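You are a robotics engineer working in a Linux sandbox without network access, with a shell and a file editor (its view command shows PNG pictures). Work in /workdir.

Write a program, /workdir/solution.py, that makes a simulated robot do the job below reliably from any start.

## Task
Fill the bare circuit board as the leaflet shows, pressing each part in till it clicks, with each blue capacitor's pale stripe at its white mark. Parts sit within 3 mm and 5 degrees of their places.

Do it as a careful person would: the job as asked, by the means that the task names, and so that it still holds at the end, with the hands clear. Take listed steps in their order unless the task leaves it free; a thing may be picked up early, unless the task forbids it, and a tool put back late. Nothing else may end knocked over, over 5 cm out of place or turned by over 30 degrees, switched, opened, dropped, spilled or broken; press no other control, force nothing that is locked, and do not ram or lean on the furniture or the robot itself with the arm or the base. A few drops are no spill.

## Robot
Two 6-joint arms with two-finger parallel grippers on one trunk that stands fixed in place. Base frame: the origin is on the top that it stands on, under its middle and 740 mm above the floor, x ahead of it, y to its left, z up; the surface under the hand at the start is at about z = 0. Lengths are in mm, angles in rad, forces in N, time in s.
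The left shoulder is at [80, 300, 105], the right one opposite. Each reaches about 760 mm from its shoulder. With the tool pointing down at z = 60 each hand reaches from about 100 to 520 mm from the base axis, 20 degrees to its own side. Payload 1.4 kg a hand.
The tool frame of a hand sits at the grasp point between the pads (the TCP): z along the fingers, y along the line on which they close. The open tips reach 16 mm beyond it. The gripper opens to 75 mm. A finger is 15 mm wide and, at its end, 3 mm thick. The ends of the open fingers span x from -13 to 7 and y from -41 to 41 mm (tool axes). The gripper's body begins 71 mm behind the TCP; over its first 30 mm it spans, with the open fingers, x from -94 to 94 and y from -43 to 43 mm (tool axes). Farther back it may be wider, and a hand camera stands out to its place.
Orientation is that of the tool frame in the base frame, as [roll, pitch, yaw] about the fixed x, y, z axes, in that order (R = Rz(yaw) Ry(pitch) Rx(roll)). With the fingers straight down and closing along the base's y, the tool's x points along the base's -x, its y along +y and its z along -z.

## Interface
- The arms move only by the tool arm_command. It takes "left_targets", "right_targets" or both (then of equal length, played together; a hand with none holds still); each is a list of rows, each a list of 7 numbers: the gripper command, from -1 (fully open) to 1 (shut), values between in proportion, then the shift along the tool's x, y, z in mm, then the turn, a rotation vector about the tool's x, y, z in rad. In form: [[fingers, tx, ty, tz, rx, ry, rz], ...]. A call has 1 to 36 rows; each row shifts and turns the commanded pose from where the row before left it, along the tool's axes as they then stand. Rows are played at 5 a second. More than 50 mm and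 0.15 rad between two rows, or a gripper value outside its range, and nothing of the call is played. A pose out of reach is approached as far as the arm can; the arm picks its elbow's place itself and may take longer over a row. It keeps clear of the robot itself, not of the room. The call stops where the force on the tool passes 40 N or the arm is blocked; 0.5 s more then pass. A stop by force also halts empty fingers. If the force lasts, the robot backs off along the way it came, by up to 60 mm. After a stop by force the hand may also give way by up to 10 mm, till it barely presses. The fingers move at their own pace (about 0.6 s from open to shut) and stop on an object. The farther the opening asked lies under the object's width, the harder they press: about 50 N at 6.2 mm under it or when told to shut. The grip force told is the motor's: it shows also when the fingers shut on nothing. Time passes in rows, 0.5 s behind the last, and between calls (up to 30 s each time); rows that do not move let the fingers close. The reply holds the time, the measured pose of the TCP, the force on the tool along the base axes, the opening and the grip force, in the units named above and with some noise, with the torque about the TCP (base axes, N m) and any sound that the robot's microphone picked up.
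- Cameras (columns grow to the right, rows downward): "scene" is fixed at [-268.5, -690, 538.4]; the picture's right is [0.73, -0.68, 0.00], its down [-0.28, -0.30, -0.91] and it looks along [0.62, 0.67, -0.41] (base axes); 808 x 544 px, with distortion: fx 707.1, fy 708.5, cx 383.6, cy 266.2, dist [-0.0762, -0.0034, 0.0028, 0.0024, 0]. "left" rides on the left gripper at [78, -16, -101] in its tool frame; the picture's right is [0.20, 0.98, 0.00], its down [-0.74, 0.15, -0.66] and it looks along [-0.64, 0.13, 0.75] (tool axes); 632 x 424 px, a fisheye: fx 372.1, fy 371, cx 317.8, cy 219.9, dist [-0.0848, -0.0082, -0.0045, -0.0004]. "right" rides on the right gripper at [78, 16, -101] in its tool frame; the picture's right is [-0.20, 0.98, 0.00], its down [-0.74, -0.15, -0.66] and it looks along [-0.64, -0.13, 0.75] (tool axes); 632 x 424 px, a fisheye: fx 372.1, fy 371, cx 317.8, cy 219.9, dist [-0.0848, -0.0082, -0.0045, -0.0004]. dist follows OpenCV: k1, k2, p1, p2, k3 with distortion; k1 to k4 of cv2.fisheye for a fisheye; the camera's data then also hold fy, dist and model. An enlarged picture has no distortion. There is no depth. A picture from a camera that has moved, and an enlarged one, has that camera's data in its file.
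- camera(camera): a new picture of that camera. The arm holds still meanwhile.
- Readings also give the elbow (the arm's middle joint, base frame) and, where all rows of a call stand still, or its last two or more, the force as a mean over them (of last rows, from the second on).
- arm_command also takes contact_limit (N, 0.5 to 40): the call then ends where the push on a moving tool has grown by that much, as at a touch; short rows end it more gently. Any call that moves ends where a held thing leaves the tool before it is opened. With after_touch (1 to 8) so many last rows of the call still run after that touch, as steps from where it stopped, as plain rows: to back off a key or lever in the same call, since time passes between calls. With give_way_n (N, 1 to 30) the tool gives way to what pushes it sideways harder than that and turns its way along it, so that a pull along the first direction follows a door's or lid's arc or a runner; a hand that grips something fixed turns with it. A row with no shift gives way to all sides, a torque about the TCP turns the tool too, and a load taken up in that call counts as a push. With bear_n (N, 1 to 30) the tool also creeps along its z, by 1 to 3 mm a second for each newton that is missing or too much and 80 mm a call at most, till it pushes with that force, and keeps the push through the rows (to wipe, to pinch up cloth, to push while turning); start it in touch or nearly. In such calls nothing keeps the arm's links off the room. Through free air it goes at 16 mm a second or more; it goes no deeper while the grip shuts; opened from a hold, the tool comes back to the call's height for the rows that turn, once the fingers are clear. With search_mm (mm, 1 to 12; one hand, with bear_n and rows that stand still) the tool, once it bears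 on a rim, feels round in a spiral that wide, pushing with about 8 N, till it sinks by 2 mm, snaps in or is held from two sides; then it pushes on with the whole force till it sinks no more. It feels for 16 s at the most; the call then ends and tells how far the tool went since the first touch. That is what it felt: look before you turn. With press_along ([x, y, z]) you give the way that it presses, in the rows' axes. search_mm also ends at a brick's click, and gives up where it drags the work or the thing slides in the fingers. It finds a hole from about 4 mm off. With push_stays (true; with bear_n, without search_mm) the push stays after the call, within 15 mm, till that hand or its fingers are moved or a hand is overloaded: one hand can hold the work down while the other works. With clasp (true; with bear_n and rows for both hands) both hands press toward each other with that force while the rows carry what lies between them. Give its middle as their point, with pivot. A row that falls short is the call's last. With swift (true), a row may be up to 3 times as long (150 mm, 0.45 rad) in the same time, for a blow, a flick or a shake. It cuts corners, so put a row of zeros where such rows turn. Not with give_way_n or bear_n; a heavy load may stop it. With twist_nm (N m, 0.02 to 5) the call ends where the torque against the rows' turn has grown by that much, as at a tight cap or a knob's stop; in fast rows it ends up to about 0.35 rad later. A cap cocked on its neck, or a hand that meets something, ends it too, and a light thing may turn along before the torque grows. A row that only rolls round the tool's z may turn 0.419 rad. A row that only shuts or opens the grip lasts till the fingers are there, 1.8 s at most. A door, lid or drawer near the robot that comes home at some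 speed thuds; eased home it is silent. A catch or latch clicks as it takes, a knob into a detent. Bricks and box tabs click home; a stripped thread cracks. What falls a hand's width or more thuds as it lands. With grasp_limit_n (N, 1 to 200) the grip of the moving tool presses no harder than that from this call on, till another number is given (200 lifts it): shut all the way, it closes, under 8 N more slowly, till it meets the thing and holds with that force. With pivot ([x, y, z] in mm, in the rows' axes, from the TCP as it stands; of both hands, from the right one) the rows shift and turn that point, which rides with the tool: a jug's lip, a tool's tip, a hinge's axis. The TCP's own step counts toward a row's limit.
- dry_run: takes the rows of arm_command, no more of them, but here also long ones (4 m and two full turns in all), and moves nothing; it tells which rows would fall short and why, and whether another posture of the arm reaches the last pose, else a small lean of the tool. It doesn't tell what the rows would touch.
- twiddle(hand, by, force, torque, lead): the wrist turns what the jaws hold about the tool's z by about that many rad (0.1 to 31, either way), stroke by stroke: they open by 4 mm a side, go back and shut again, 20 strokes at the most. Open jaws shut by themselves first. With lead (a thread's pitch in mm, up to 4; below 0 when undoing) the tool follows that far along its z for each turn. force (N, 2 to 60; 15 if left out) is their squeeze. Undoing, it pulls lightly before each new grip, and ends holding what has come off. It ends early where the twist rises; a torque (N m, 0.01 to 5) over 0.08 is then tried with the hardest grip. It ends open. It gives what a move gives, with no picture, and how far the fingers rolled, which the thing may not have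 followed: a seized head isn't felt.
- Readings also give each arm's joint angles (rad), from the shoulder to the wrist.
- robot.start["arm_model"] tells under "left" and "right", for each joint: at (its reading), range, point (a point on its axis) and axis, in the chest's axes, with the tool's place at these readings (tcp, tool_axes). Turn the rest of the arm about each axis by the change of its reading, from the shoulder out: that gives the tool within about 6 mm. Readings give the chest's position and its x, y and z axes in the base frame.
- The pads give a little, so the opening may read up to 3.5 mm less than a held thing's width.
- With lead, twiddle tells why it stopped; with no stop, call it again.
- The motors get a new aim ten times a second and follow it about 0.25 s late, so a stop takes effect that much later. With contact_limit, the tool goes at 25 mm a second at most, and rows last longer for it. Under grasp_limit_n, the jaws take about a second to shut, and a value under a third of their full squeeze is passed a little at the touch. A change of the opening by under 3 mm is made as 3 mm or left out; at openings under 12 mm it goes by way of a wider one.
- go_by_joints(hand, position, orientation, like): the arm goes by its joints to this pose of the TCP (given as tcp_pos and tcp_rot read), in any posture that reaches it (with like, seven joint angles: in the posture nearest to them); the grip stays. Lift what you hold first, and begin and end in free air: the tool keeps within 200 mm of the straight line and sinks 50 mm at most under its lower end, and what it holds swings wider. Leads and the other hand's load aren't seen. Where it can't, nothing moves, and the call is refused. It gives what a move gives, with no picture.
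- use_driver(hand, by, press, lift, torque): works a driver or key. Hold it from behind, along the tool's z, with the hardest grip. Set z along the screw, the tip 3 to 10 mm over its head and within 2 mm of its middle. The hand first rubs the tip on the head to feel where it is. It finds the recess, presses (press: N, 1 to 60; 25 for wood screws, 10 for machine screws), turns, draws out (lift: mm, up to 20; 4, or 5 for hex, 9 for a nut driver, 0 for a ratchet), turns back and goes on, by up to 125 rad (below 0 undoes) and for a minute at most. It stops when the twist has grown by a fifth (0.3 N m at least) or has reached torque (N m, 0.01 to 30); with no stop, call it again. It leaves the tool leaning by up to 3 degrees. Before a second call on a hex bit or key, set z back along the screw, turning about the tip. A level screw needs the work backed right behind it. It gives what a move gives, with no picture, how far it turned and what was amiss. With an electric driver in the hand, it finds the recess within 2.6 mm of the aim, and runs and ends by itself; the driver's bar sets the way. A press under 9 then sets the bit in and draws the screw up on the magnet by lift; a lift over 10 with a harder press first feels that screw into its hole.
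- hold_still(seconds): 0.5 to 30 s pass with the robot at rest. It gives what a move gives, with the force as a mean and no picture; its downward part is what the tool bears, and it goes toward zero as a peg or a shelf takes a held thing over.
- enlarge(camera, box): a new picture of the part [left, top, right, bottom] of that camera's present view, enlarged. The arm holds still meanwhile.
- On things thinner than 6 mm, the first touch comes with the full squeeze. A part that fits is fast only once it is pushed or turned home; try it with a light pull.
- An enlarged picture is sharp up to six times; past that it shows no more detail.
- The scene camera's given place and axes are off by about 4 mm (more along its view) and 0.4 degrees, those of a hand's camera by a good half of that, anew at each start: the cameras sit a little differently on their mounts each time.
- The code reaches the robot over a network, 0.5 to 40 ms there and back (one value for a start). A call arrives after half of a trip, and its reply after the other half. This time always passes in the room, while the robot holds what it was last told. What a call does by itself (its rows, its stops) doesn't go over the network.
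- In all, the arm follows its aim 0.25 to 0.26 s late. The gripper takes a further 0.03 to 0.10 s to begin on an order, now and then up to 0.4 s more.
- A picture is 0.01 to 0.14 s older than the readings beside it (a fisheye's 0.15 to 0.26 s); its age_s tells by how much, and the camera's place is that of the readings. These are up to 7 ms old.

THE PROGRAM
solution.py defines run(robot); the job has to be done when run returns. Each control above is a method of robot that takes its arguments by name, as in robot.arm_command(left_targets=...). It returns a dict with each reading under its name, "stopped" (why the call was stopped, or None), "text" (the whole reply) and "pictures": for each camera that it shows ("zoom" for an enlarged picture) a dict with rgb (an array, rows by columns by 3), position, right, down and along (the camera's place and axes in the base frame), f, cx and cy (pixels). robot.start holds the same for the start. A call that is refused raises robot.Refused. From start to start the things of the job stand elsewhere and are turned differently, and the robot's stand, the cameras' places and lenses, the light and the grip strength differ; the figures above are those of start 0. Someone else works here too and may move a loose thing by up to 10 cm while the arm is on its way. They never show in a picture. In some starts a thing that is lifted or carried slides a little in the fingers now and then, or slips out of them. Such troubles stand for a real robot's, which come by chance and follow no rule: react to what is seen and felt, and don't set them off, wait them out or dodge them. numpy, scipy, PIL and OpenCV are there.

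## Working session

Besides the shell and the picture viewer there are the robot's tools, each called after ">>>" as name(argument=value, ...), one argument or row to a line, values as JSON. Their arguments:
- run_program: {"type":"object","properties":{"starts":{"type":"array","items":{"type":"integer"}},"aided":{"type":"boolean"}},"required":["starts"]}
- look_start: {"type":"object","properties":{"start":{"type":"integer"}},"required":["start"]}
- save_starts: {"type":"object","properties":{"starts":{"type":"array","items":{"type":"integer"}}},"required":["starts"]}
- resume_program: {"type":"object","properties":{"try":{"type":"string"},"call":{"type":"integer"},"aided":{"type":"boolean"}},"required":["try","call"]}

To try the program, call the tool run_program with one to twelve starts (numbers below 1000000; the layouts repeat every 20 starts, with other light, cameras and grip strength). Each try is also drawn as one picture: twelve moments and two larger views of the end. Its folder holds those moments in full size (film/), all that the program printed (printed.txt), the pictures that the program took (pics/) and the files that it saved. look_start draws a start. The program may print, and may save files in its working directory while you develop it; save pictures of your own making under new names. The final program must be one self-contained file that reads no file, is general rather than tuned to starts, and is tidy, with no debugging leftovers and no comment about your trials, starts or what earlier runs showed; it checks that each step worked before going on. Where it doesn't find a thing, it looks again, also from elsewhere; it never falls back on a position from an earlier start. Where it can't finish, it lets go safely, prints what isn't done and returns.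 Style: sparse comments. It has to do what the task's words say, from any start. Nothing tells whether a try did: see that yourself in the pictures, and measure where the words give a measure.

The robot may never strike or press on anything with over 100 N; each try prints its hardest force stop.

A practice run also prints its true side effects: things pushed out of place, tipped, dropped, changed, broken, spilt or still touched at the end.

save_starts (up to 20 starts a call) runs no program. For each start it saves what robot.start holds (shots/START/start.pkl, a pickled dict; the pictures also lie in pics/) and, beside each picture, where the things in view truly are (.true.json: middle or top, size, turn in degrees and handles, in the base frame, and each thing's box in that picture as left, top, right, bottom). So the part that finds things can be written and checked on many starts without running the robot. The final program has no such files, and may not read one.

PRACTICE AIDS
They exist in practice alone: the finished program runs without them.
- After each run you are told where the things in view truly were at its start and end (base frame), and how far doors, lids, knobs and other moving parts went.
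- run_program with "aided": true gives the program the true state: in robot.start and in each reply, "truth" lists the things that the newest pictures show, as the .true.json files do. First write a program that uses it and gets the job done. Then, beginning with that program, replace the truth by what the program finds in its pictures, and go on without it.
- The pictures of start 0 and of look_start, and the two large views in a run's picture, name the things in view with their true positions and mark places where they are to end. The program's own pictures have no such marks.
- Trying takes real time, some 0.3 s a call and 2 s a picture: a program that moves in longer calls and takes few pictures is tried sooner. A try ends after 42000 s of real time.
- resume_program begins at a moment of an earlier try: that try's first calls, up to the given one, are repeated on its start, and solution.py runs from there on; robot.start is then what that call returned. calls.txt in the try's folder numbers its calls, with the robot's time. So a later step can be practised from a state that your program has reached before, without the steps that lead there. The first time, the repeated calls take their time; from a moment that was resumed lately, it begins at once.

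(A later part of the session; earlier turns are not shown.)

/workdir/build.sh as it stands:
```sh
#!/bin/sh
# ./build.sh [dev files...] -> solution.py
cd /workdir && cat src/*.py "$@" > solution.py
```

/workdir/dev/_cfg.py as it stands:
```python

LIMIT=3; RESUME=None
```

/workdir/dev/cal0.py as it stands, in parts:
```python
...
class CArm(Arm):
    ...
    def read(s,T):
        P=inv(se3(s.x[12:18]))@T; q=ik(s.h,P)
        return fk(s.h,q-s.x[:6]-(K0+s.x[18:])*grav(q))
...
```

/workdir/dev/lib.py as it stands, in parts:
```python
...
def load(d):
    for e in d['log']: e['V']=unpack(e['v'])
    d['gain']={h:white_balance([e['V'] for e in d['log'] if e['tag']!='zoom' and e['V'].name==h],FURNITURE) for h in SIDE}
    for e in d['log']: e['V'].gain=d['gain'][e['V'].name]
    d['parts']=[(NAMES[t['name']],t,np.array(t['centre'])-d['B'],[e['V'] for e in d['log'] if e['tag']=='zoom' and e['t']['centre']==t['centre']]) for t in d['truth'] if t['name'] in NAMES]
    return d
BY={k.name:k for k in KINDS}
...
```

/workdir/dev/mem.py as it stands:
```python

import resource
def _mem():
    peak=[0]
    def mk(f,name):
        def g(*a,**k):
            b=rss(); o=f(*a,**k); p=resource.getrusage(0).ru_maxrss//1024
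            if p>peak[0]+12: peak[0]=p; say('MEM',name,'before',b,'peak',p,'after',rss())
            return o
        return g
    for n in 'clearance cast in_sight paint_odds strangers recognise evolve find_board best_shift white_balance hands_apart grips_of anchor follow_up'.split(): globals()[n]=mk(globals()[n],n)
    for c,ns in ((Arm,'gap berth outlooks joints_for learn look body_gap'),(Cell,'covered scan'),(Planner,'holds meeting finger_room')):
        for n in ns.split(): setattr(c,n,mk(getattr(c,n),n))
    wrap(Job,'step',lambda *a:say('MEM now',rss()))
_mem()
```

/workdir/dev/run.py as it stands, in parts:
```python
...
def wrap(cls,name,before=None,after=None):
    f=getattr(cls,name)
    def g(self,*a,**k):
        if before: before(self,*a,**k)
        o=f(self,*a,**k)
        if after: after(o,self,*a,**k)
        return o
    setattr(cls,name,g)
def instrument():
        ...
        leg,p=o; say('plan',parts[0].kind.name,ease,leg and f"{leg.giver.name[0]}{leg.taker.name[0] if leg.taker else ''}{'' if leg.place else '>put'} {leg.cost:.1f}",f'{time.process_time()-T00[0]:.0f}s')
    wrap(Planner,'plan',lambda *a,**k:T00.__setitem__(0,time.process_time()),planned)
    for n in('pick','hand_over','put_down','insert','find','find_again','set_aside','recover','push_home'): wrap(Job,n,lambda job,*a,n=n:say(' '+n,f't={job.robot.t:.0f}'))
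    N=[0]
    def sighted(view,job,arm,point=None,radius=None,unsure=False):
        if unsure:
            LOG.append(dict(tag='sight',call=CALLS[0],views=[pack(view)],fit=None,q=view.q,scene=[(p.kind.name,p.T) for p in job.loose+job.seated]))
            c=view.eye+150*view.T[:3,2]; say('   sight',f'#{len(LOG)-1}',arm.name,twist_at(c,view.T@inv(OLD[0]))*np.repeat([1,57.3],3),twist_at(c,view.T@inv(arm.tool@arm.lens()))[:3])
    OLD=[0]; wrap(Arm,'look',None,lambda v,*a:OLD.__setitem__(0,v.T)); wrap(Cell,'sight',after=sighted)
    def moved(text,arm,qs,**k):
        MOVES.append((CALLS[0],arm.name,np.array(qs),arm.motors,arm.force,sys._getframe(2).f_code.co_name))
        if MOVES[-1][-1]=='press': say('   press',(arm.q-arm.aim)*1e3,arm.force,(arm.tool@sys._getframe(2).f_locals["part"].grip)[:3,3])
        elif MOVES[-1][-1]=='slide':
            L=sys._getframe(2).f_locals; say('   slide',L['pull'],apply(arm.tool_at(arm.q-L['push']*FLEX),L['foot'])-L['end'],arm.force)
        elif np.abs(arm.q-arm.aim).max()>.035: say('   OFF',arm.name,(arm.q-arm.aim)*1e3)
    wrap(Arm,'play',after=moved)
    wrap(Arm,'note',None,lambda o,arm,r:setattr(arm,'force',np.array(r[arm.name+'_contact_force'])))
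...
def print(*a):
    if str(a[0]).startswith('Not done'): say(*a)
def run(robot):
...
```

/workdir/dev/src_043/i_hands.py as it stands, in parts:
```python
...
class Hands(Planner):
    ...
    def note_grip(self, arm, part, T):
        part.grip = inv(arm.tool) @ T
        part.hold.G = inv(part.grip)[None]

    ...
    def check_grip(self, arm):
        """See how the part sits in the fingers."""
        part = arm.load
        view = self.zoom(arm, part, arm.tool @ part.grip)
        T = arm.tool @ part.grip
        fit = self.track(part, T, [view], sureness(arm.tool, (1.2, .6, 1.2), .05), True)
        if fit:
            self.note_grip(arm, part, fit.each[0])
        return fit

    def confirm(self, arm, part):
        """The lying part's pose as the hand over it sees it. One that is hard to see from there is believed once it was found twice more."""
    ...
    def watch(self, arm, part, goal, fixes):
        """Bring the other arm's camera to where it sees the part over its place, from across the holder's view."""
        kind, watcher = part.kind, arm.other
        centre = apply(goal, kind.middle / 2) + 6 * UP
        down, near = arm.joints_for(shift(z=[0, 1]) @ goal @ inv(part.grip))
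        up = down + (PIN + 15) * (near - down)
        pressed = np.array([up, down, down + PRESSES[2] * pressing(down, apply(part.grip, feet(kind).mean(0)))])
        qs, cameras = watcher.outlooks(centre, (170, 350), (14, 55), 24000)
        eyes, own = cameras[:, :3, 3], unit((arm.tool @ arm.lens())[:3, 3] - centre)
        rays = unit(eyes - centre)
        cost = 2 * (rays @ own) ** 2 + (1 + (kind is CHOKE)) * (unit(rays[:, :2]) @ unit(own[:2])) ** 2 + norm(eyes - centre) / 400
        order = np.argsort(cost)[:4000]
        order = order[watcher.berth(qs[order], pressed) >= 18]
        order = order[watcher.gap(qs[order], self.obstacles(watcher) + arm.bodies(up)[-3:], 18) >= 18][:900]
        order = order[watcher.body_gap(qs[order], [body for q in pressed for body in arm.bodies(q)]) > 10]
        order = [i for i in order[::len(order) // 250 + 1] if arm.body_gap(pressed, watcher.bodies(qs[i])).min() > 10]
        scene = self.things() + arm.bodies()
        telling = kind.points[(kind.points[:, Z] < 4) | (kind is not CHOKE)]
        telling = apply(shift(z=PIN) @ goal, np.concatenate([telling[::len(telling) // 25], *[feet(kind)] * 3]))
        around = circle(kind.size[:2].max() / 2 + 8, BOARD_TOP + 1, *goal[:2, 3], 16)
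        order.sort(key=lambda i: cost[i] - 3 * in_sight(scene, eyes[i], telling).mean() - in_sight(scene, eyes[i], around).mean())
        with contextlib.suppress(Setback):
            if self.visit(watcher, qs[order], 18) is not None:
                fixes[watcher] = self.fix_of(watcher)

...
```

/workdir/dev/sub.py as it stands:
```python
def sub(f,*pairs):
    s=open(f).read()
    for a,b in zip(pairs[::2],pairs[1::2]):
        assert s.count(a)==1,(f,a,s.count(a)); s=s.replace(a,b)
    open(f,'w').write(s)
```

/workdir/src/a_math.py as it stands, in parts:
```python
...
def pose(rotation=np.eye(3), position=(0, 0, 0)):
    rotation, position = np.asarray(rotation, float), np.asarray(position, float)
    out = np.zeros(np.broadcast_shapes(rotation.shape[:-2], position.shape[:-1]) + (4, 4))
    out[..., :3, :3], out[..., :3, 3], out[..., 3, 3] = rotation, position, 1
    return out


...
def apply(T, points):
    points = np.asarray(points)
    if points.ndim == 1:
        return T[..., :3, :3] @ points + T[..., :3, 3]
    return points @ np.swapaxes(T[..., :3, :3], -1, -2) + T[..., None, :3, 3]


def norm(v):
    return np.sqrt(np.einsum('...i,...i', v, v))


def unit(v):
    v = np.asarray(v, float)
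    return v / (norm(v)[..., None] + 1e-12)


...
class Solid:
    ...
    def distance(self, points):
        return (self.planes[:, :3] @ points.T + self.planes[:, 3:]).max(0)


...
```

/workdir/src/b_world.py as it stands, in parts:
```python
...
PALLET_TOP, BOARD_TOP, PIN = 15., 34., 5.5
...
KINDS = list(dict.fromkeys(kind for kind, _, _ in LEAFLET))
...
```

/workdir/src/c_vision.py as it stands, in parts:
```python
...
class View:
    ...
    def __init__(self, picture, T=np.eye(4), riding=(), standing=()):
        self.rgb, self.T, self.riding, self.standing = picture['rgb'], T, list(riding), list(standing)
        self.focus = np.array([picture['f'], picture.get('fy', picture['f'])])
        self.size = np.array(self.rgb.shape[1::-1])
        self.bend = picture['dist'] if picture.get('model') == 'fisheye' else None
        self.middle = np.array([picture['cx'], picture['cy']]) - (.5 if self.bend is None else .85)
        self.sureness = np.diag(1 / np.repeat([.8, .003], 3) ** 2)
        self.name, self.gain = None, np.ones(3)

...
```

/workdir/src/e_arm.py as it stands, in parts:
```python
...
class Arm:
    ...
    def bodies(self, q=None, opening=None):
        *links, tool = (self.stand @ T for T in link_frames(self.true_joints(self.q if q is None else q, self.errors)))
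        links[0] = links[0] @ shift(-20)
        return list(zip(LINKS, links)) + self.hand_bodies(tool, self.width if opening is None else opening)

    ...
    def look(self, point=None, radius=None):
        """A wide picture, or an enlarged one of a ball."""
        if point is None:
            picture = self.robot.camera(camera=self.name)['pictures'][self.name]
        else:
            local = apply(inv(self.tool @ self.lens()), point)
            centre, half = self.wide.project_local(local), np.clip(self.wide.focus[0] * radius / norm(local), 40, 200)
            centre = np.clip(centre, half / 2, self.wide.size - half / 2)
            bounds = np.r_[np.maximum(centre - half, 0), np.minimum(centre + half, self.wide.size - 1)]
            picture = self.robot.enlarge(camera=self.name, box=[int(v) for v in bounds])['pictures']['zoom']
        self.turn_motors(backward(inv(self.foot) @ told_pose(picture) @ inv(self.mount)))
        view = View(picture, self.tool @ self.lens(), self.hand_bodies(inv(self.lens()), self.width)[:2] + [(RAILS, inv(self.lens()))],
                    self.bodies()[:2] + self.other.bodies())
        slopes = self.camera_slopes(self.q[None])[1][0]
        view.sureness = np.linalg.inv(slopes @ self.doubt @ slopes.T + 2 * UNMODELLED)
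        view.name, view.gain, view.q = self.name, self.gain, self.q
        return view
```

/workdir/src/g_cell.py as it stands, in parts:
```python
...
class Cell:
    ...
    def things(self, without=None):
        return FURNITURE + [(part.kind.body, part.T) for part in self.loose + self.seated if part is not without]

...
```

```bash
cd /workdir && ./build.sh dev/run.py dev/_cfg.py && cat dev/v.py && python dev/v.py 043_start219 43 46 48
```

```text
# v.py run idx... : draw logged fits
exec(open('/workdir/dev/lib.py').read())
def unp(p): return unpack(dict(p,rgb=cv2.imdecode(p['jpg'],1)))
def getlog(r): return [e for f in sorted(glob.glob(glob.glob(f'/workdir/runs/{r}*')[0]+'/log*.pkl')) for e in pickle.load(open(f,'rb'))]
def views_of(e):
    V=[unp(p) for p in e['views']]
    for v,p in zip(V,e['views']): v.gain=p['gain']
    return V
def scene_of(e): return FURNITURE+[(BY[k].body,T) for k,T in e['scene']]
if __name__=='__main__':
    L=getlog(sys.argv[1]); ims=[]
    for n in sys.argv[2:]:
        e=L[int(n)]; f=e['fit']
        for k,v in enumerate(views_of(e)):
            sc=scene_of(e); im=draw(v,[(BOARD,np.eye(4)),(PALLET,np.eye(4)),(BLOCKS,np.eye(4))],sc,col=(255,255,0))
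            if e['tag']=='track': im=draw(v,[(BY[e['kind']].body,f['each'][k] if f else e['T'])],sc,img=im,col=(255,0,255) if f else (255,0,0))
            elif f: im=draw(v,[(BY[f['kind']].body,f['each'][k])],sc,img=im)
            ims.append(label(im,f"#{n} {v.name}"))
    sheet(ims,min(len(ims),3 if len(ims)!=4 else 2),size=632 if len(ims)<7 else 480)
```

View /workdir/a.png

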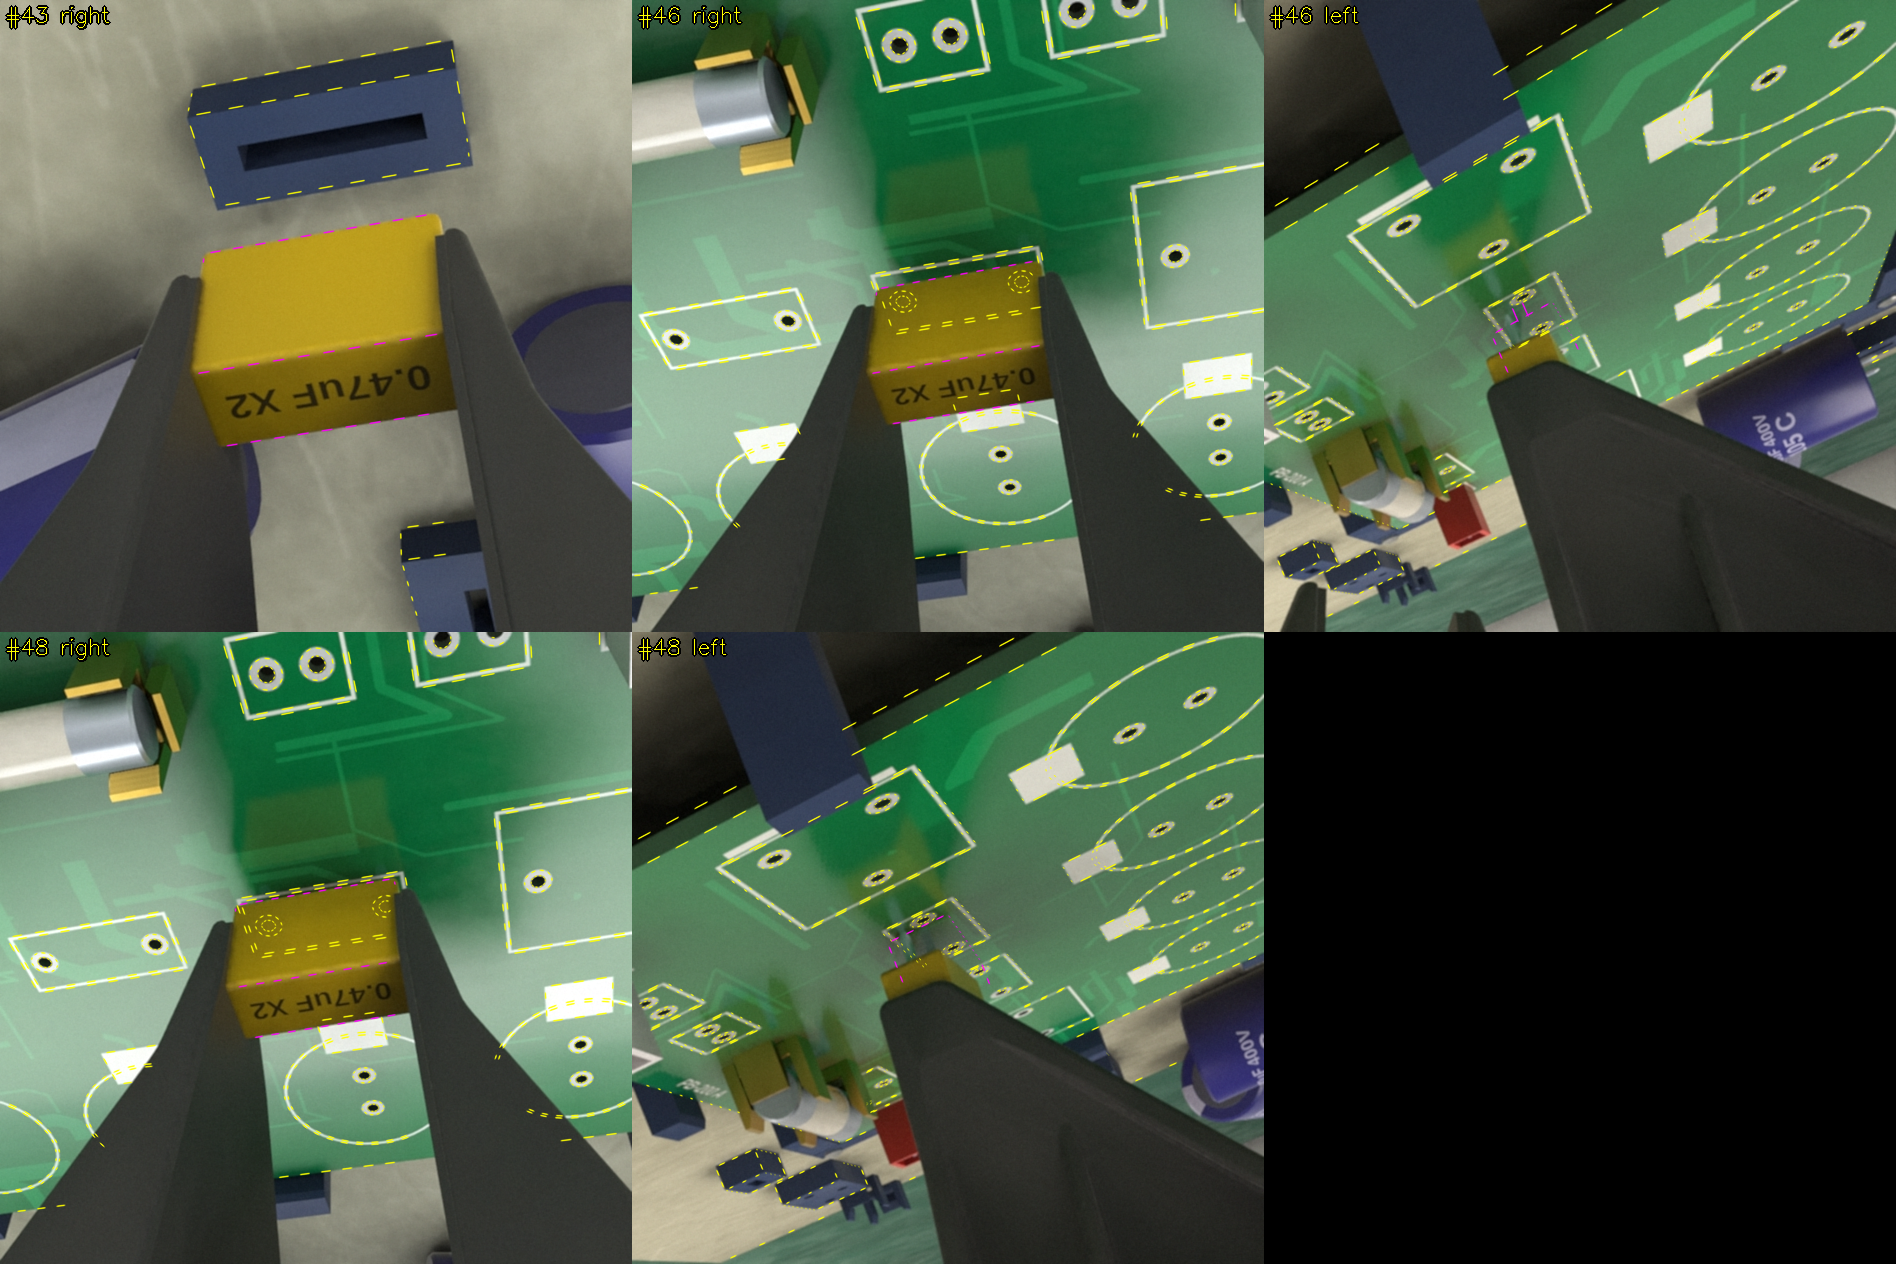

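```bash
cd /workdir && cat > dev/depthstat.py <<'E'
exec(open('/workdir/dev/lib.py').read())
rows=[]
for d in sorted(glob.glob('/workdir/runs/04[023]_*')):
    L=[dict(e,views=[dict(v,jpg=None) for v in e['views']]) for f in sorted(glob.glob(d+'/log*.pkl')) for e in pickle.load(open(f,'rb')) if e['tag']=='track']
    for a,b in zip(L,L[1:]):
        if len(a['views'])==1 and len(b['views'])==2 and a['fit'] and b['fit'] and a['kind']==b['kind']:
            K=BY[a['kind']]; n=a['views'][0]['name']; k=[v['name'] for v in b['views']].index(n)
            def dd(e,k):
                c=apply(e['T'],K.middle); r=unit(c-e['views'][k]['T'][:3,3]); m=apply(e['fit']['each'][k],K.middle)-c
                return m@r, norm(m-(m@r)*r)
            rows.append((a['kind'],*dd(a,0),*dd(b,k)))
pickle.dump(rows,open('/tmp/rows.pkl','wb'))
for K in KINDS:
    R=np.array([r[1:] for r in rows if r[0]==K.name and r[4]<1.5])
    print(f'{K.name:15s} n={len(R)} d1 mean {R[:,0].mean():.1f} sd {R[:,0].std():.1f} | d2 mean {R[:,2].mean():.1f} sd {R[:,2].std():.1f} max {np.abs(R[:,2]).max():.1f} | d1+d2 mean {(R[:,0]+R[:,2]).mean():.1f} sd {(R[:,0]+R[:,2]).std():.1f} max {np.abs(R[:,0]+R[:,2]).max():.1f}')
print([(r[0][:4],*np.round(r[1:],1).tolist()) for r in rows if abs(r[1])>3 or abs(r[3])>3])
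E
python dev/depthstat.py
```

```text
fuse            n=15 d1 mean 0.1 sd 0.5 | d2 mean -0.3 sd 0.3 max 0.9 | d1+d2 mean -0.3 sd 0.7 max 1.3
red header      n=32 d1 mean -0.1 sd 0.8 | d2 mean 0.2 sd 0.4 max 1.1 | d1+d2 mean 0.1 sd 1.1 max 5.1
white header    n=31 d1 mean -0.1 sd 0.8 | d2 mean 0.5 sd 1.1 max 6.0 | d1+d2 mean 0.4 sd 1.3 max 5.6
film capacitor  n=62 d1 mean 0.1 sd 1.2 | d2 mean -0.5 sd 0.8 max 4.0 | d1+d2 mean -0.5 sd 1.2 max 5.3
relay           n=19 d1 mean -0.3 sd 0.6 | d2 mean 0.9 sd 0.6 max 2.2 | d1+d2 mean 0.6 sd 0.6 max 1.5
resistor        n=66 d1 mean 0.4 sd 1.0 | d2 mean -0.8 sd 1.2 max 3.6 | d1+d2 mean -0.4 sd 1.1 max 3.7
rectifier       n=27 d1 mean -0.0 sd 0.9 | d2 mean -0.3 sd 0.3 max 0.8 | d1+d2 mean -0.3 sd 1.0 max 2.2
choke           n=30 d1 mean 0.1 sd 1.0 | d2 mean 0.1 sd 0.8 max 2.2 | d1+d2 mean 0.2 sd 0.8 max 1.4
capacitor       n=114 d1 mean 0.2 sd 0.8 | d2 mean -0.6 sd 0.7 max 3.2 | d1+d2 mean -0.4 sd 0.9 max 2.8
[('film', 1.3, 2.1, -4.0, 1.1), ('whit', 3.2, 1.6, 1.0, 0.0), ('resi', -0.4, 0.4, -3.3, 0.6), ('resi', 3.0, 0.9, -2.6, 0.7), ('capa', 0.4, 1.1, -3.2, 0.4), ('whit', -0.4, 2.6, 6.0, 0.4), ('resi', 3.1, 0.7, -3.2, 0.3), ('red ', 4.0, 2.3, 1.1, 0.1), ('resi', 2.1, 0.9, -3.6, 0.4), ('resi', 3.6, 0.8, -3.1, 0.1), ('film', 5.1, 0.2, 0.2, 0.1)]
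```

```bash
cd /workdir && python - <<'E'
import pickle,numpy as np
R=np.array([r[1:] for r in pickle.load(open('/tmp/rows.pkl','rb')) if r[4]<1.5 and not (r[1]>5 and abs(r[3])<.3)])
tot=R[:,0]+R[:,2]
for a,b in ((99,0),(0,0),(.5,1),(0,1),(0,1.5),(.3,1.5),(0,.5),(.5,0)):
    e=tot-np.clip(R[:,0],-a-b*R[:,1],a+b*R[:,1]); print(a,b,round(np.sqrt((e**2).mean()),2),(abs(e)>2).sum(),(abs(e)>3).sum())
E
```

```text
99 0 0.98 20 7
0 0 1.06 20 6
0.5 1 0.94 17 4
0 1 0.94 17 5
0 1.5 0.93 16 5
0.3 1.5 0.94 16 5
0 0.5 0.97 18 7
0.5 0 0.96 17 7
```

```bash
cd /workdir && python - <<'E'
exec(open('dev/sub.py').read())
sub('src/c_vision.py',"self.name, self.gain = None, np.ones(3)","self.gain, self.q = np.ones(3), None")
sub('src/e_arm.py',"view.name, view.gain, view.q = self.name, self.gain, self.q","view.gain, view.q = self.gain, self.q")
sub('dev/run.py',"wrap(Arm,'look',None,lambda v,*a:OLD.__setitem__(0,v.T))","wrap(Arm,'look',None,lambda v,arm,*a:(OLD.__setitem__(0,v.T),setattr(v,'name',arm.name)))")
sub('src/i_hands.py',"""        \"\"\"See how the part sits in the fingers.\"\"\"
""","""        \"\"\"See how the part sits in the fingers; one picture tells little of its distance.\"\"\"
""","""        if fit:
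            self.note_grip(arm, part, fit.each[0])
        return fit
""","""        if fit:
            was, now = apply(T, part.kind.middle), apply(fit.each[0], part.kind.middle)
            ray = unit(now - view.eye)
            farther, most = (now - was) @ ray, .5 + norm(np.cross(now - was, ray))
            self.note_grip(arm, part, pose(position=(np.clip(farther, -most, most) - farther) * ray) @ fit.each[0])
""","scene = self.things() + arm.bodies()\n","scene = self.things() + arm.bodies(down + PIN * (near - down))\n")
E
grep -n "check_grip" src/*.py dev/run.py; EXTRA=dev/mem.py dev/mk.sh 0 && python -c "import solution" && cp -r src dev/src_045
```

```text
src/i_hands.py:122:    def check_grip(self, arm):
src/i_hands.py:157:        self.check_grip(arm)
src/i_hands.py:180:        self.check_grip(taker)
src/j_job.py:124:                    self.check_grip(arm)
```

>>> run_program(
  starts=[208,214,215,216,217,218],
  aided=true,
)

```text
start 208: the program ran to its end; ended at 2087 s after 1100 calls; force stops 0; side effects: none; picture: runs/045_start208/film.png
truly, at the start (base frame, mm): cartridge fuse middle [546.0, -221.0, 20.0], turned -33.0 degrees; red header middle [198.0, 16.0, 5.0], turned 26.0 degrees; film capacitor middle [429.0, 227.0, 21.0], turned -171.0 degrees; film capacitor middle [362.0, -254.0, 21.0], turned 6.0 degrees; power relay middle [193.0, 215.0, 14.0], turned 78.0 degrees; cement resistor middle [193.0, 126.0, 5.0], turned 1.0 degrees; cement resistor middle [522.0, 125.0, 20.0], turned -4.0 degrees; finned rectifier middle [395.0, -286.0, 14.0], turned 10.0 degrees; ring choke middle [472.0, -285.0, 17.0], turned -47.0 degrees; electrolytic capacitor middle [543.0, 281.0, 31.0], turned 28.0 degrees; electrolytic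 capacitor middle [488.0, 190.0, 45.0], turned -90.0 degrees; electrolytic capacitor middle [502.0, -168.0, 30.0], turned -63.0 degrees; electrolytic capacitor middle [528.0, -299.0, 15.0], turned -102.0 degrees; bare board middle [403.0, 30.0, 38.0], turned -90.0 degrees; board kit pallet middle [493.0, 30.0, 20.0], turned -90.0 degrees; leaflet middle [664.0, 30.0, 148.0], turned -90.0 degrees
truly, at the end (base frame, mm): cartridge fuse middle [358.0, 18.0, 42.0], turned 90.0 degrees; white header middle [358.0, 108.0, 37.0], turned 90.0 degrees; red header middle [358.0, -54.0, 37.0], turned 91.0 degrees; film capacitor middle [400.0, 11.0, 41.0], turned -90.0 degrees; film capacitor middle [400.0, 51.0, 41.0], turned 90.0 degrees; power relay middle [400.0, 98.0, 41.0], turned -90.0 degrees; cement resistor middle [358.0, 79.0, 43.0], turned 90.0 degrees; cement resistor middle [358.0, 56.0, 43.0], turned 90.0 degrees; finned rectifier middle [359.0, -26.0, 47.0], turned -90.0 degrees; ring choke middle [400.0, -34.0, 49.0], turned -90.0 degrees; electrolytic capacitor middle [445.0, -34.0, 56.0], turned -90.0 degrees; electrolytic capacitor middle [445.0, 93.0, 56.0], turned -90.0 degrees; electrolytic capacitor middle [445.0, 51.0, 56.0], turned -90.0 degrees; electrolytic capacitor middle [444.0, 8.0, 56.0], turned -90.0 degrees; bare board middle [404.0, 30.0, 38.0], turned -90.0 degrees; board kit pallet middle [493.0, 30.0, 20.0], turned -90.0 degrees
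14 seated 1100 calls 271 s cpu

start 214: the program ran to its end; ended at 2185 s after 1156 calls; force stops 0; side effects: none; picture: runs/045_start214/film.png
truly, at the start (base frame, mm): cartridge fuse middle [270.0, -48.0, 20.0], turned -123.0 degrees; white header middle [421.0, 243.0, 20.0], turned 83.0 degrees; red header middle [325.0, -269.0, 20.0], turned 67.0 degrees; film capacitor middle [347.0, 117.0, 21.0], turned 136.0 degrees; film capacitor middle [396.0, -290.0, 21.0], turned 21.0 degrees; power relay middle [357.0, 204.0, 28.0], turned -166.0 degrees; cement resistor middle [378.0, 292.0, 11.0], turned -13.0 degrees; cement resistor middle [355.0, 293.0, 7.0], turned -2.0 degrees; finned rectifier middle [199.0, -152.0, 16.0], turned 60.0 degrees; ring choke middle [464.0, -250.0, 29.0], turned 44.0 degrees; electrolytic capacitor middle [444.0, 151.0, 31.0], turned -88.0 degrees; electrolytic capacitor middle [514.0, 57.0, 31.0], turned -5.0 degrees; electrolytic capacitor middle [455.0, -186.0, 31.0], turned 26.0 degrees; electrolytic capacitor middle [488.0, -378.0, 16.0], turned 134.0 degrees; bare board middle [403.0, -20.0, 38.0], turned -90.0 degrees; board kit pallet middle [493.0, -20.0, 20.0], turned -90.0 degrees
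truly, at the end (base frame, mm): cartridge fuse middle [357.0, -33.0, 42.0], turned -90.0 degrees; white header middle [357.0, 58.0, 37.0], turned 90.0 degrees; red header middle [357.0, -104.0, 37.0], turned 90.0 degrees; film capacitor middle [399.0, -38.0, 41.0], turned -90.0 degrees; film capacitor middle [399.0, 1.0, 41.0], turned -90.0 degrees; power relay middle [399.0, 48.0, 41.0], turned -90.0 degrees; cement resistor middle [357.0, 30.0, 43.0], turned -90.0 degrees; cement resistor middle [357.0, 6.0, 43.0], turned -90.0 degrees; finned rectifier middle [359.0, -76.0, 47.0], turned -90.0 degrees; ring choke middle [399.0, -84.0, 49.0], turned -90.0 degrees; electrolytic capacitor middle [444.0, -83.0, 56.0], turned -90.0 degrees; electrolytic capacitor middle [444.0, -41.0, 56.0], turned -90.0 degrees; electrolytic capacitor middle [444.0, 43.0, 56.0], turned -90.0 degrees; electrolytic capacitor middle [443.0, 1.0, 56.0], turned -90.0 degrees; bare board middle [403.0, -20.0, 38.0], turned -90.0 degrees; board kit pallet middle [493.0, -20.0, 20.0], turned -90.0 degrees
14 seated 1156 calls 401 s cpu

start 215: the program ran to its end; ended at 2202 s after 1262 calls; force stops 0; side effects: none; picture: runs/045_start215/film.png
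truly, at the start (base frame, mm): cartridge fuse middle [524.0, -253.0, 20.0], turned 147.0 degrees; white header middle [346.0, 79.0, 20.0], turned 130.0 degrees; red header middle [382.0, -278.0, 20.0], turned 41.0 degrees; film capacitor middle [360.0, 169.0, 21.0], turned 149.0 degrees; film capacitor middle [445.0, -377.0, 16.0], turned 34.0 degrees; power relay middle [443.0, 248.0, 16.0], turned 76.0 degrees; cement resistor middle [347.0, -202.0, 20.0], turned 101.0 degrees; cement resistor middle [486.0, 202.0, 20.0], turned 52.0 degrees; finned rectifier middle [196.0, -252.0, 13.0], turned 61.0 degrees; ring choke middle [498.0, 3.0, 25.0], turned -157.0 degrees; electrolytic capacitor middle [522.0, 162.0, 30.0], turned 162.0 degrees; electrolytic capacitor middle [517.0, 66.0, 31.0], turned 160.0 degrees; electrolytic capacitor middle [471.0, -199.0, 30.0], turned 122.0 degrees; electrolytic capacitor middle [499.0, -301.0, 45.0], turned -90.0 degrees; bare board middle [403.0, -70.0, 38.0], turned -90.0 degrees; board kit pallet middle [493.0, -70.0, 20.0], turned -90.0 degrees
truly, at the end (base frame, mm): cartridge fuse middle [357.0, -82.0, 42.0], turned 90.0 degrees; white header middle [357.0, 8.0, 37.0], turned -91.0 degrees; red header middle [357.0, -154.0, 37.0], turned -90.0 degrees; film capacitor middle [399.0, -88.0, 41.0], turned 90.0 degrees; film capacitor middle [399.0, -48.0, 41.0], turned 90.0 degrees; power relay middle [399.0, -2.0, 41.0], turned -90.0 degrees; cement resistor middle [357.0, -44.0, 43.0], turned 90.0 degrees; cement resistor middle [357.0, -20.0, 43.0], turned 90.0 degrees; finned rectifier middle [358.0, -126.0, 47.0], turned -90.0 degrees; ring choke middle [399.0, -134.0, 49.0], turned -89.0 degrees; electrolytic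 capacitor middle [444.0, -91.0, 56.0], turned -90.0 degrees; electrolytic capacitor middle [444.0, -49.0, 56.0], turned -90.0 degrees; electrolytic capacitor middle [444.0, -7.0, 56.0], turned -90.0 degrees; electrolytic capacitor middle [444.0, -133.0, 56.0], turned -90.0 degrees; bare board middle [403.0, -70.0, 38.0], turned -90.0 degrees; board kit pallet middle [493.0, -70.0, 20.0], turned -90.0 degrees
14 seated 1262 calls 338 s cpu

start 216: the program ran to its end; ended at 1970 s after 999 calls; force stops 0; side effects: none; picture: runs/045_start216/film.png
truly, at the start (base frame, mm): cartridge fuse middle [566.0, -288.0, 20.0], turned 75.0 degrees; white header middle [241.0, 29.0, 20.0], turned 17.0 degrees; red header middle [373.0, -300.0, 20.0], turned -47.0 degrees; film capacitor middle [360.0, 249.0, 21.0], turned -90.0 degrees; film capacitor middle [417.0, -335.0, 13.0], turned 11.0 degrees; power relay middle [304.0, -77.0, 28.0], turned -116.0 degrees; cement resistor middle [544.0, 151.0, 20.0], turned -44.0 degrees; cement resistor middle [313.0, 191.0, 22.0], turned 101.0 degrees; finned rectifier middle [307.0, -332.0, 16.0], turned 33.0 degrees; ring choke middle [243.0, -232.0, 25.0], turned 140.0 degrees; electrolytic capacitor middle [435.0, 248.0, 31.0], turned -11.0 degrees; electrolytic capacitor middle [461.0, 180.0, 31.0], turned 93.0 degrees; electrolytic capacitor middle [428.0, -200.0, 31.0], turned -84.0 degrees; electrolytic capacitor middle [422.0, -284.0, 31.0], turned -164.0 degrees; bare board middle [403.0, -20.0, 38.0], turned -90.0 degrees; board kit pallet middle [493.0, -20.0, 20.0], turned -90.0 degrees
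truly, at the end (base frame, mm): cartridge fuse middle [357.0, -33.0, 42.0], turned -90.0 degrees; white header middle [357.0, 58.0, 37.0], turned 91.0 degrees; red header middle [357.0, -104.0, 37.0], turned 90.0 degrees; film capacitor middle [399.0, -38.0, 41.0], turned -90.0 degrees; film capacitor middle [399.0, 2.0, 41.0], turned 90.0 degrees; power relay middle [399.0, 48.0, 41.0], turned -90.0 degrees; cement resistor middle [357.0, 6.0, 43.0], turned -90.0 degrees; cement resistor middle [357.0, 30.0, 43.0], turned 90.0 degrees; finned rectifier middle [359.0, -76.0, 47.0], turned -90.0 degrees; ring choke middle [399.0, -84.0, 49.0], turned 90.0 degrees; electrolytic capacitor middle [444.0, -41.0, 56.0], turned -90.0 degrees; electrolytic capacitor middle [445.0, -83.0, 56.0], turned -90.0 degrees; electrolytic capacitor middle [444.0, 1.0, 56.0], turned -90.0 degrees; electrolytic capacitor middle [444.0, 43.0, 56.0], turned -90.0 degrees; bare board middle [403.0, -20.0, 38.0], turned -90.0 degrees; board kit pallet middle [493.0, -20.0, 20.0], turned -90.0 degrees
14 seated 999 calls 377 s cpu

start 217: the program ran to its end; ended at 1958 s after 1019 calls; force stops 0; side effects: none; picture: runs/045_start217/film.png
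truly, at the start (base frame, mm): cartridge fuse middle [456.0, -215.0, 20.0], turned 45.0 degrees; white header middle [224.0, -47.0, 20.0], turned -14.0 degrees; red header middle [502.0, 127.0, 20.0], turned 86.0 degrees; film capacitor middle [332.0, 320.0, 21.0], turned 36.0 degrees; film capacitor middle [326.0, -228.0, 13.0], turned 164.0 degrees; power relay middle [179.0, 5.0, 16.0], turned -153.0 degrees; cement resistor middle [275.0, 320.0, 20.0], turned -147.0 degrees; cement resistor middle [246.0, 245.0, 20.0], turned 9.0 degrees; finned rectifier middle [411.0, -196.0, 23.0], turned -170.0 degrees; ring choke middle [247.0, -184.0, 25.0], turned 97.0 degrees; electrolytic capacitor middle [440.0, 317.0, 30.0], turned -108.0 degrees; electrolytic capacitor middle [509.0, 190.0, 31.0], turned -81.0 degrees; electrolytic capacitor middle [428.0, -81.0, 31.0], turned 14.0 degrees; electrolytic capacitor middle [436.0, -145.0, 31.0], turned 160.0 degrees; bare board middle [403.0, 80.0, 38.0], turned -90.0 degrees; board kit pallet middle [493.0, 80.0, 20.0], turned -90.0 degrees
truly, at the end (base frame, mm): cartridge fuse middle [357.0, 68.0, 42.0], turned 90.0 degrees; white header middle [357.0, 158.0, 37.0], turned -90.0 degrees; red header middle [357.0, -4.0, 37.0], turned 90.0 degrees; film capacitor middle [399.0, 62.0, 41.0], turned -90.0 degrees; film capacitor middle [399.0, 102.0, 41.0], turned 90.0 degrees; power relay middle [399.0, 148.0, 41.0], turned -90.0 degrees; cement resistor middle [357.0, 130.0, 43.0], turned -90.0 degrees; cement resistor middle [357.0, 106.0, 43.0], turned -90.0 degrees; finned rectifier middle [359.0, 24.0, 47.0], turned -90.0 degrees; ring choke middle [399.0, 16.0, 49.0], turned -90.0 degrees; electrolytic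 capacitor middle [444.0, 59.0, 56.0], turned -90.0 degrees; electrolytic capacitor middle [444.0, 17.0, 56.0], turned -90.0 degrees; electrolytic capacitor middle [444.0, 143.0, 56.0], turned -90.0 degrees; electrolytic capacitor middle [444.0, 101.0, 56.0], turned -90.0 degrees; bare board middle [403.0, 80.0, 38.0], turned -90.0 degrees; board kit pallet middle [493.0, 80.0, 20.0], turned -90.0 degrees
14 seated 1019 calls 305 s cpu

start 218: the program ran to its end; ended at 3733 s after 1608 calls; force stops 0; side effects: none; picture: runs/045_start218/film.png
truly, at the start (base frame, mm): cartridge fuse middle [194.0, -310.0, 5.0], turned -124.0 degrees; white header middle [308.0, -143.0, 20.0], turned 175.0 degrees; film capacitor middle [444.0, 152.0, 21.0], turned -49.0 degrees; film capacitor middle [330.0, -267.0, 21.0], turned 76.0 degrees; power relay middle [274.0, 51.0, 28.0], turned -153.0 degrees; cement resistor middle [546.0, -43.0, 20.0], turned -8.0 degrees; cement resistor middle [219.0, 2.0, 20.0], turned 97.0 degrees; finned rectifier middle [298.0, -43.0, 23.0], turned 178.0 degrees; ring choke middle [164.0, -35.0, 10.0], turned -131.0 degrees; electrolytic capacitor middle [521.0, 149.0, 31.0], turned -25.0 degrees; electrolytic capacitor middle [537.0, -3.0, 31.0], turned -88.0 degrees; electrolytic capacitor middle [529.0, -209.0, 31.0], turned -70.0 degrees; electrolytic capacitor middle [465.0, -390.0, 23.0], turned -117.0 degrees; bare board middle [403.0, -70.0, 38.0], turned -90.0 degrees; board kit pallet middle [493.0, -70.0, 20.0], turned -90.0 degrees; leaflet middle [664.0, -70.0, 148.0], turned -90.0 degrees
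truly, at the end (base frame, mm): cartridge fuse middle [357.0, -82.0, 42.0], turned -90.0 degrees; white header middle [357.0, 8.0, 37.0], turned 90.0 degrees; film capacitor middle [399.0, -88.0, 41.0], turned 90.0 degrees; film capacitor middle [399.0, -48.0, 41.0], turned 90.0 degrees; power relay middle [399.0, -2.0, 41.0], turned -90.0 degrees; cement resistor middle [357.0, -43.0, 43.0], turned 90.0 degrees; cement resistor middle [357.0, -19.0, 43.0], turned -90.0 degrees; finned rectifier middle [358.0, -126.0, 47.0], turned -90.0 degrees; electrolytic capacitor middle [252.0, -70.0, 31.0], turned 98.0 degrees; electrolytic capacitor middle [443.0, -91.0, 56.0], turned -90.0 degrees; electrolytic capacitor middle [444.0, -49.0, 56.0], turned -90.0 degrees; electrolytic capacitor middle [444.0, -7.0, 56.0], turned -90.0 degrees; bare board middle [403.0, -70.0, 38.0], turned -90.0 degrees; board kit pallet middle [493.0, -70.0, 20.0], turned -90.0 degrees; leaflet middle [664.0, -70.0, 148.0], turned -90.0 degrees
13 seated 1608 calls 4511 s cpu
```

```bash
cd /workdir; python dev/sum.py 045 | grep -a "^045\|\[" | cut -c1-420; grep MEM runs/045_start208/trace.txt | grep -v now | tail -3;  grep MEM runs/045_start208/trace.txt | tail -1
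```

```text
045_start208
  979 capacitor: pick hand inse.^ [1025 the capacitor has shifted in the fingers] hand hand inse..s. snap4
045_start214
045_start215
  618 resistor: pick hand [637 the resistor has shifted in the fingers] hand inse..s.s.^.s.s. snap3
  1164 capacitor: pick hand [1177 the right arm stopped: stopped in row 4 (right hand): the held thing l] find2 pick hand inse..s. snap4
045_start216
045_start217
  651 choke: pick [655 the choke is not where it was] find2 pick hand inse.. snap4
  946 capacitor: pick [956 the left arm stopped: stopped in row 7 (left hand): the held thing lef] find2 pick hand inse..p4.2 snap4
045_start218
  345 film capacitor: pick [349 the film capacitor is not where it was] find2 pick hand inse..s. snap4
  781 capacitor: pick hand [795 the left arm has no free way] hand [799 the left arm has no free way] hand [803 the left arm has no free way] set_ put_ pick hand inse.s. snap4
  1008 capacitor: NOPLAN NOPLAN NOPLAN [1008 there is no way to handle the capacitor] set_ pick set_ put_ NOPLAN NOPLAN NOPLAN [1032 there is no way to handle the capacitor] set_ pick set_ put_ NOPLAN NOPLAN NOPLAN [1050 there is no way to handle the capacitor] set_ pick set_ put_ NOPLAN NOPLAN NOPLAN [1073 there is no way to handle the capacitor] set_ pick set_ put_ NOPLAN NOPLAN NOPLAN [1094 there is no way to hand
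864 MEM best_shift before 515 peak 594 after 517
914 MEM best_shift before 547 peak 619 after 538
1013 MEM best_shift before 569 peak 632 after 543
1066 MEM now 592
```

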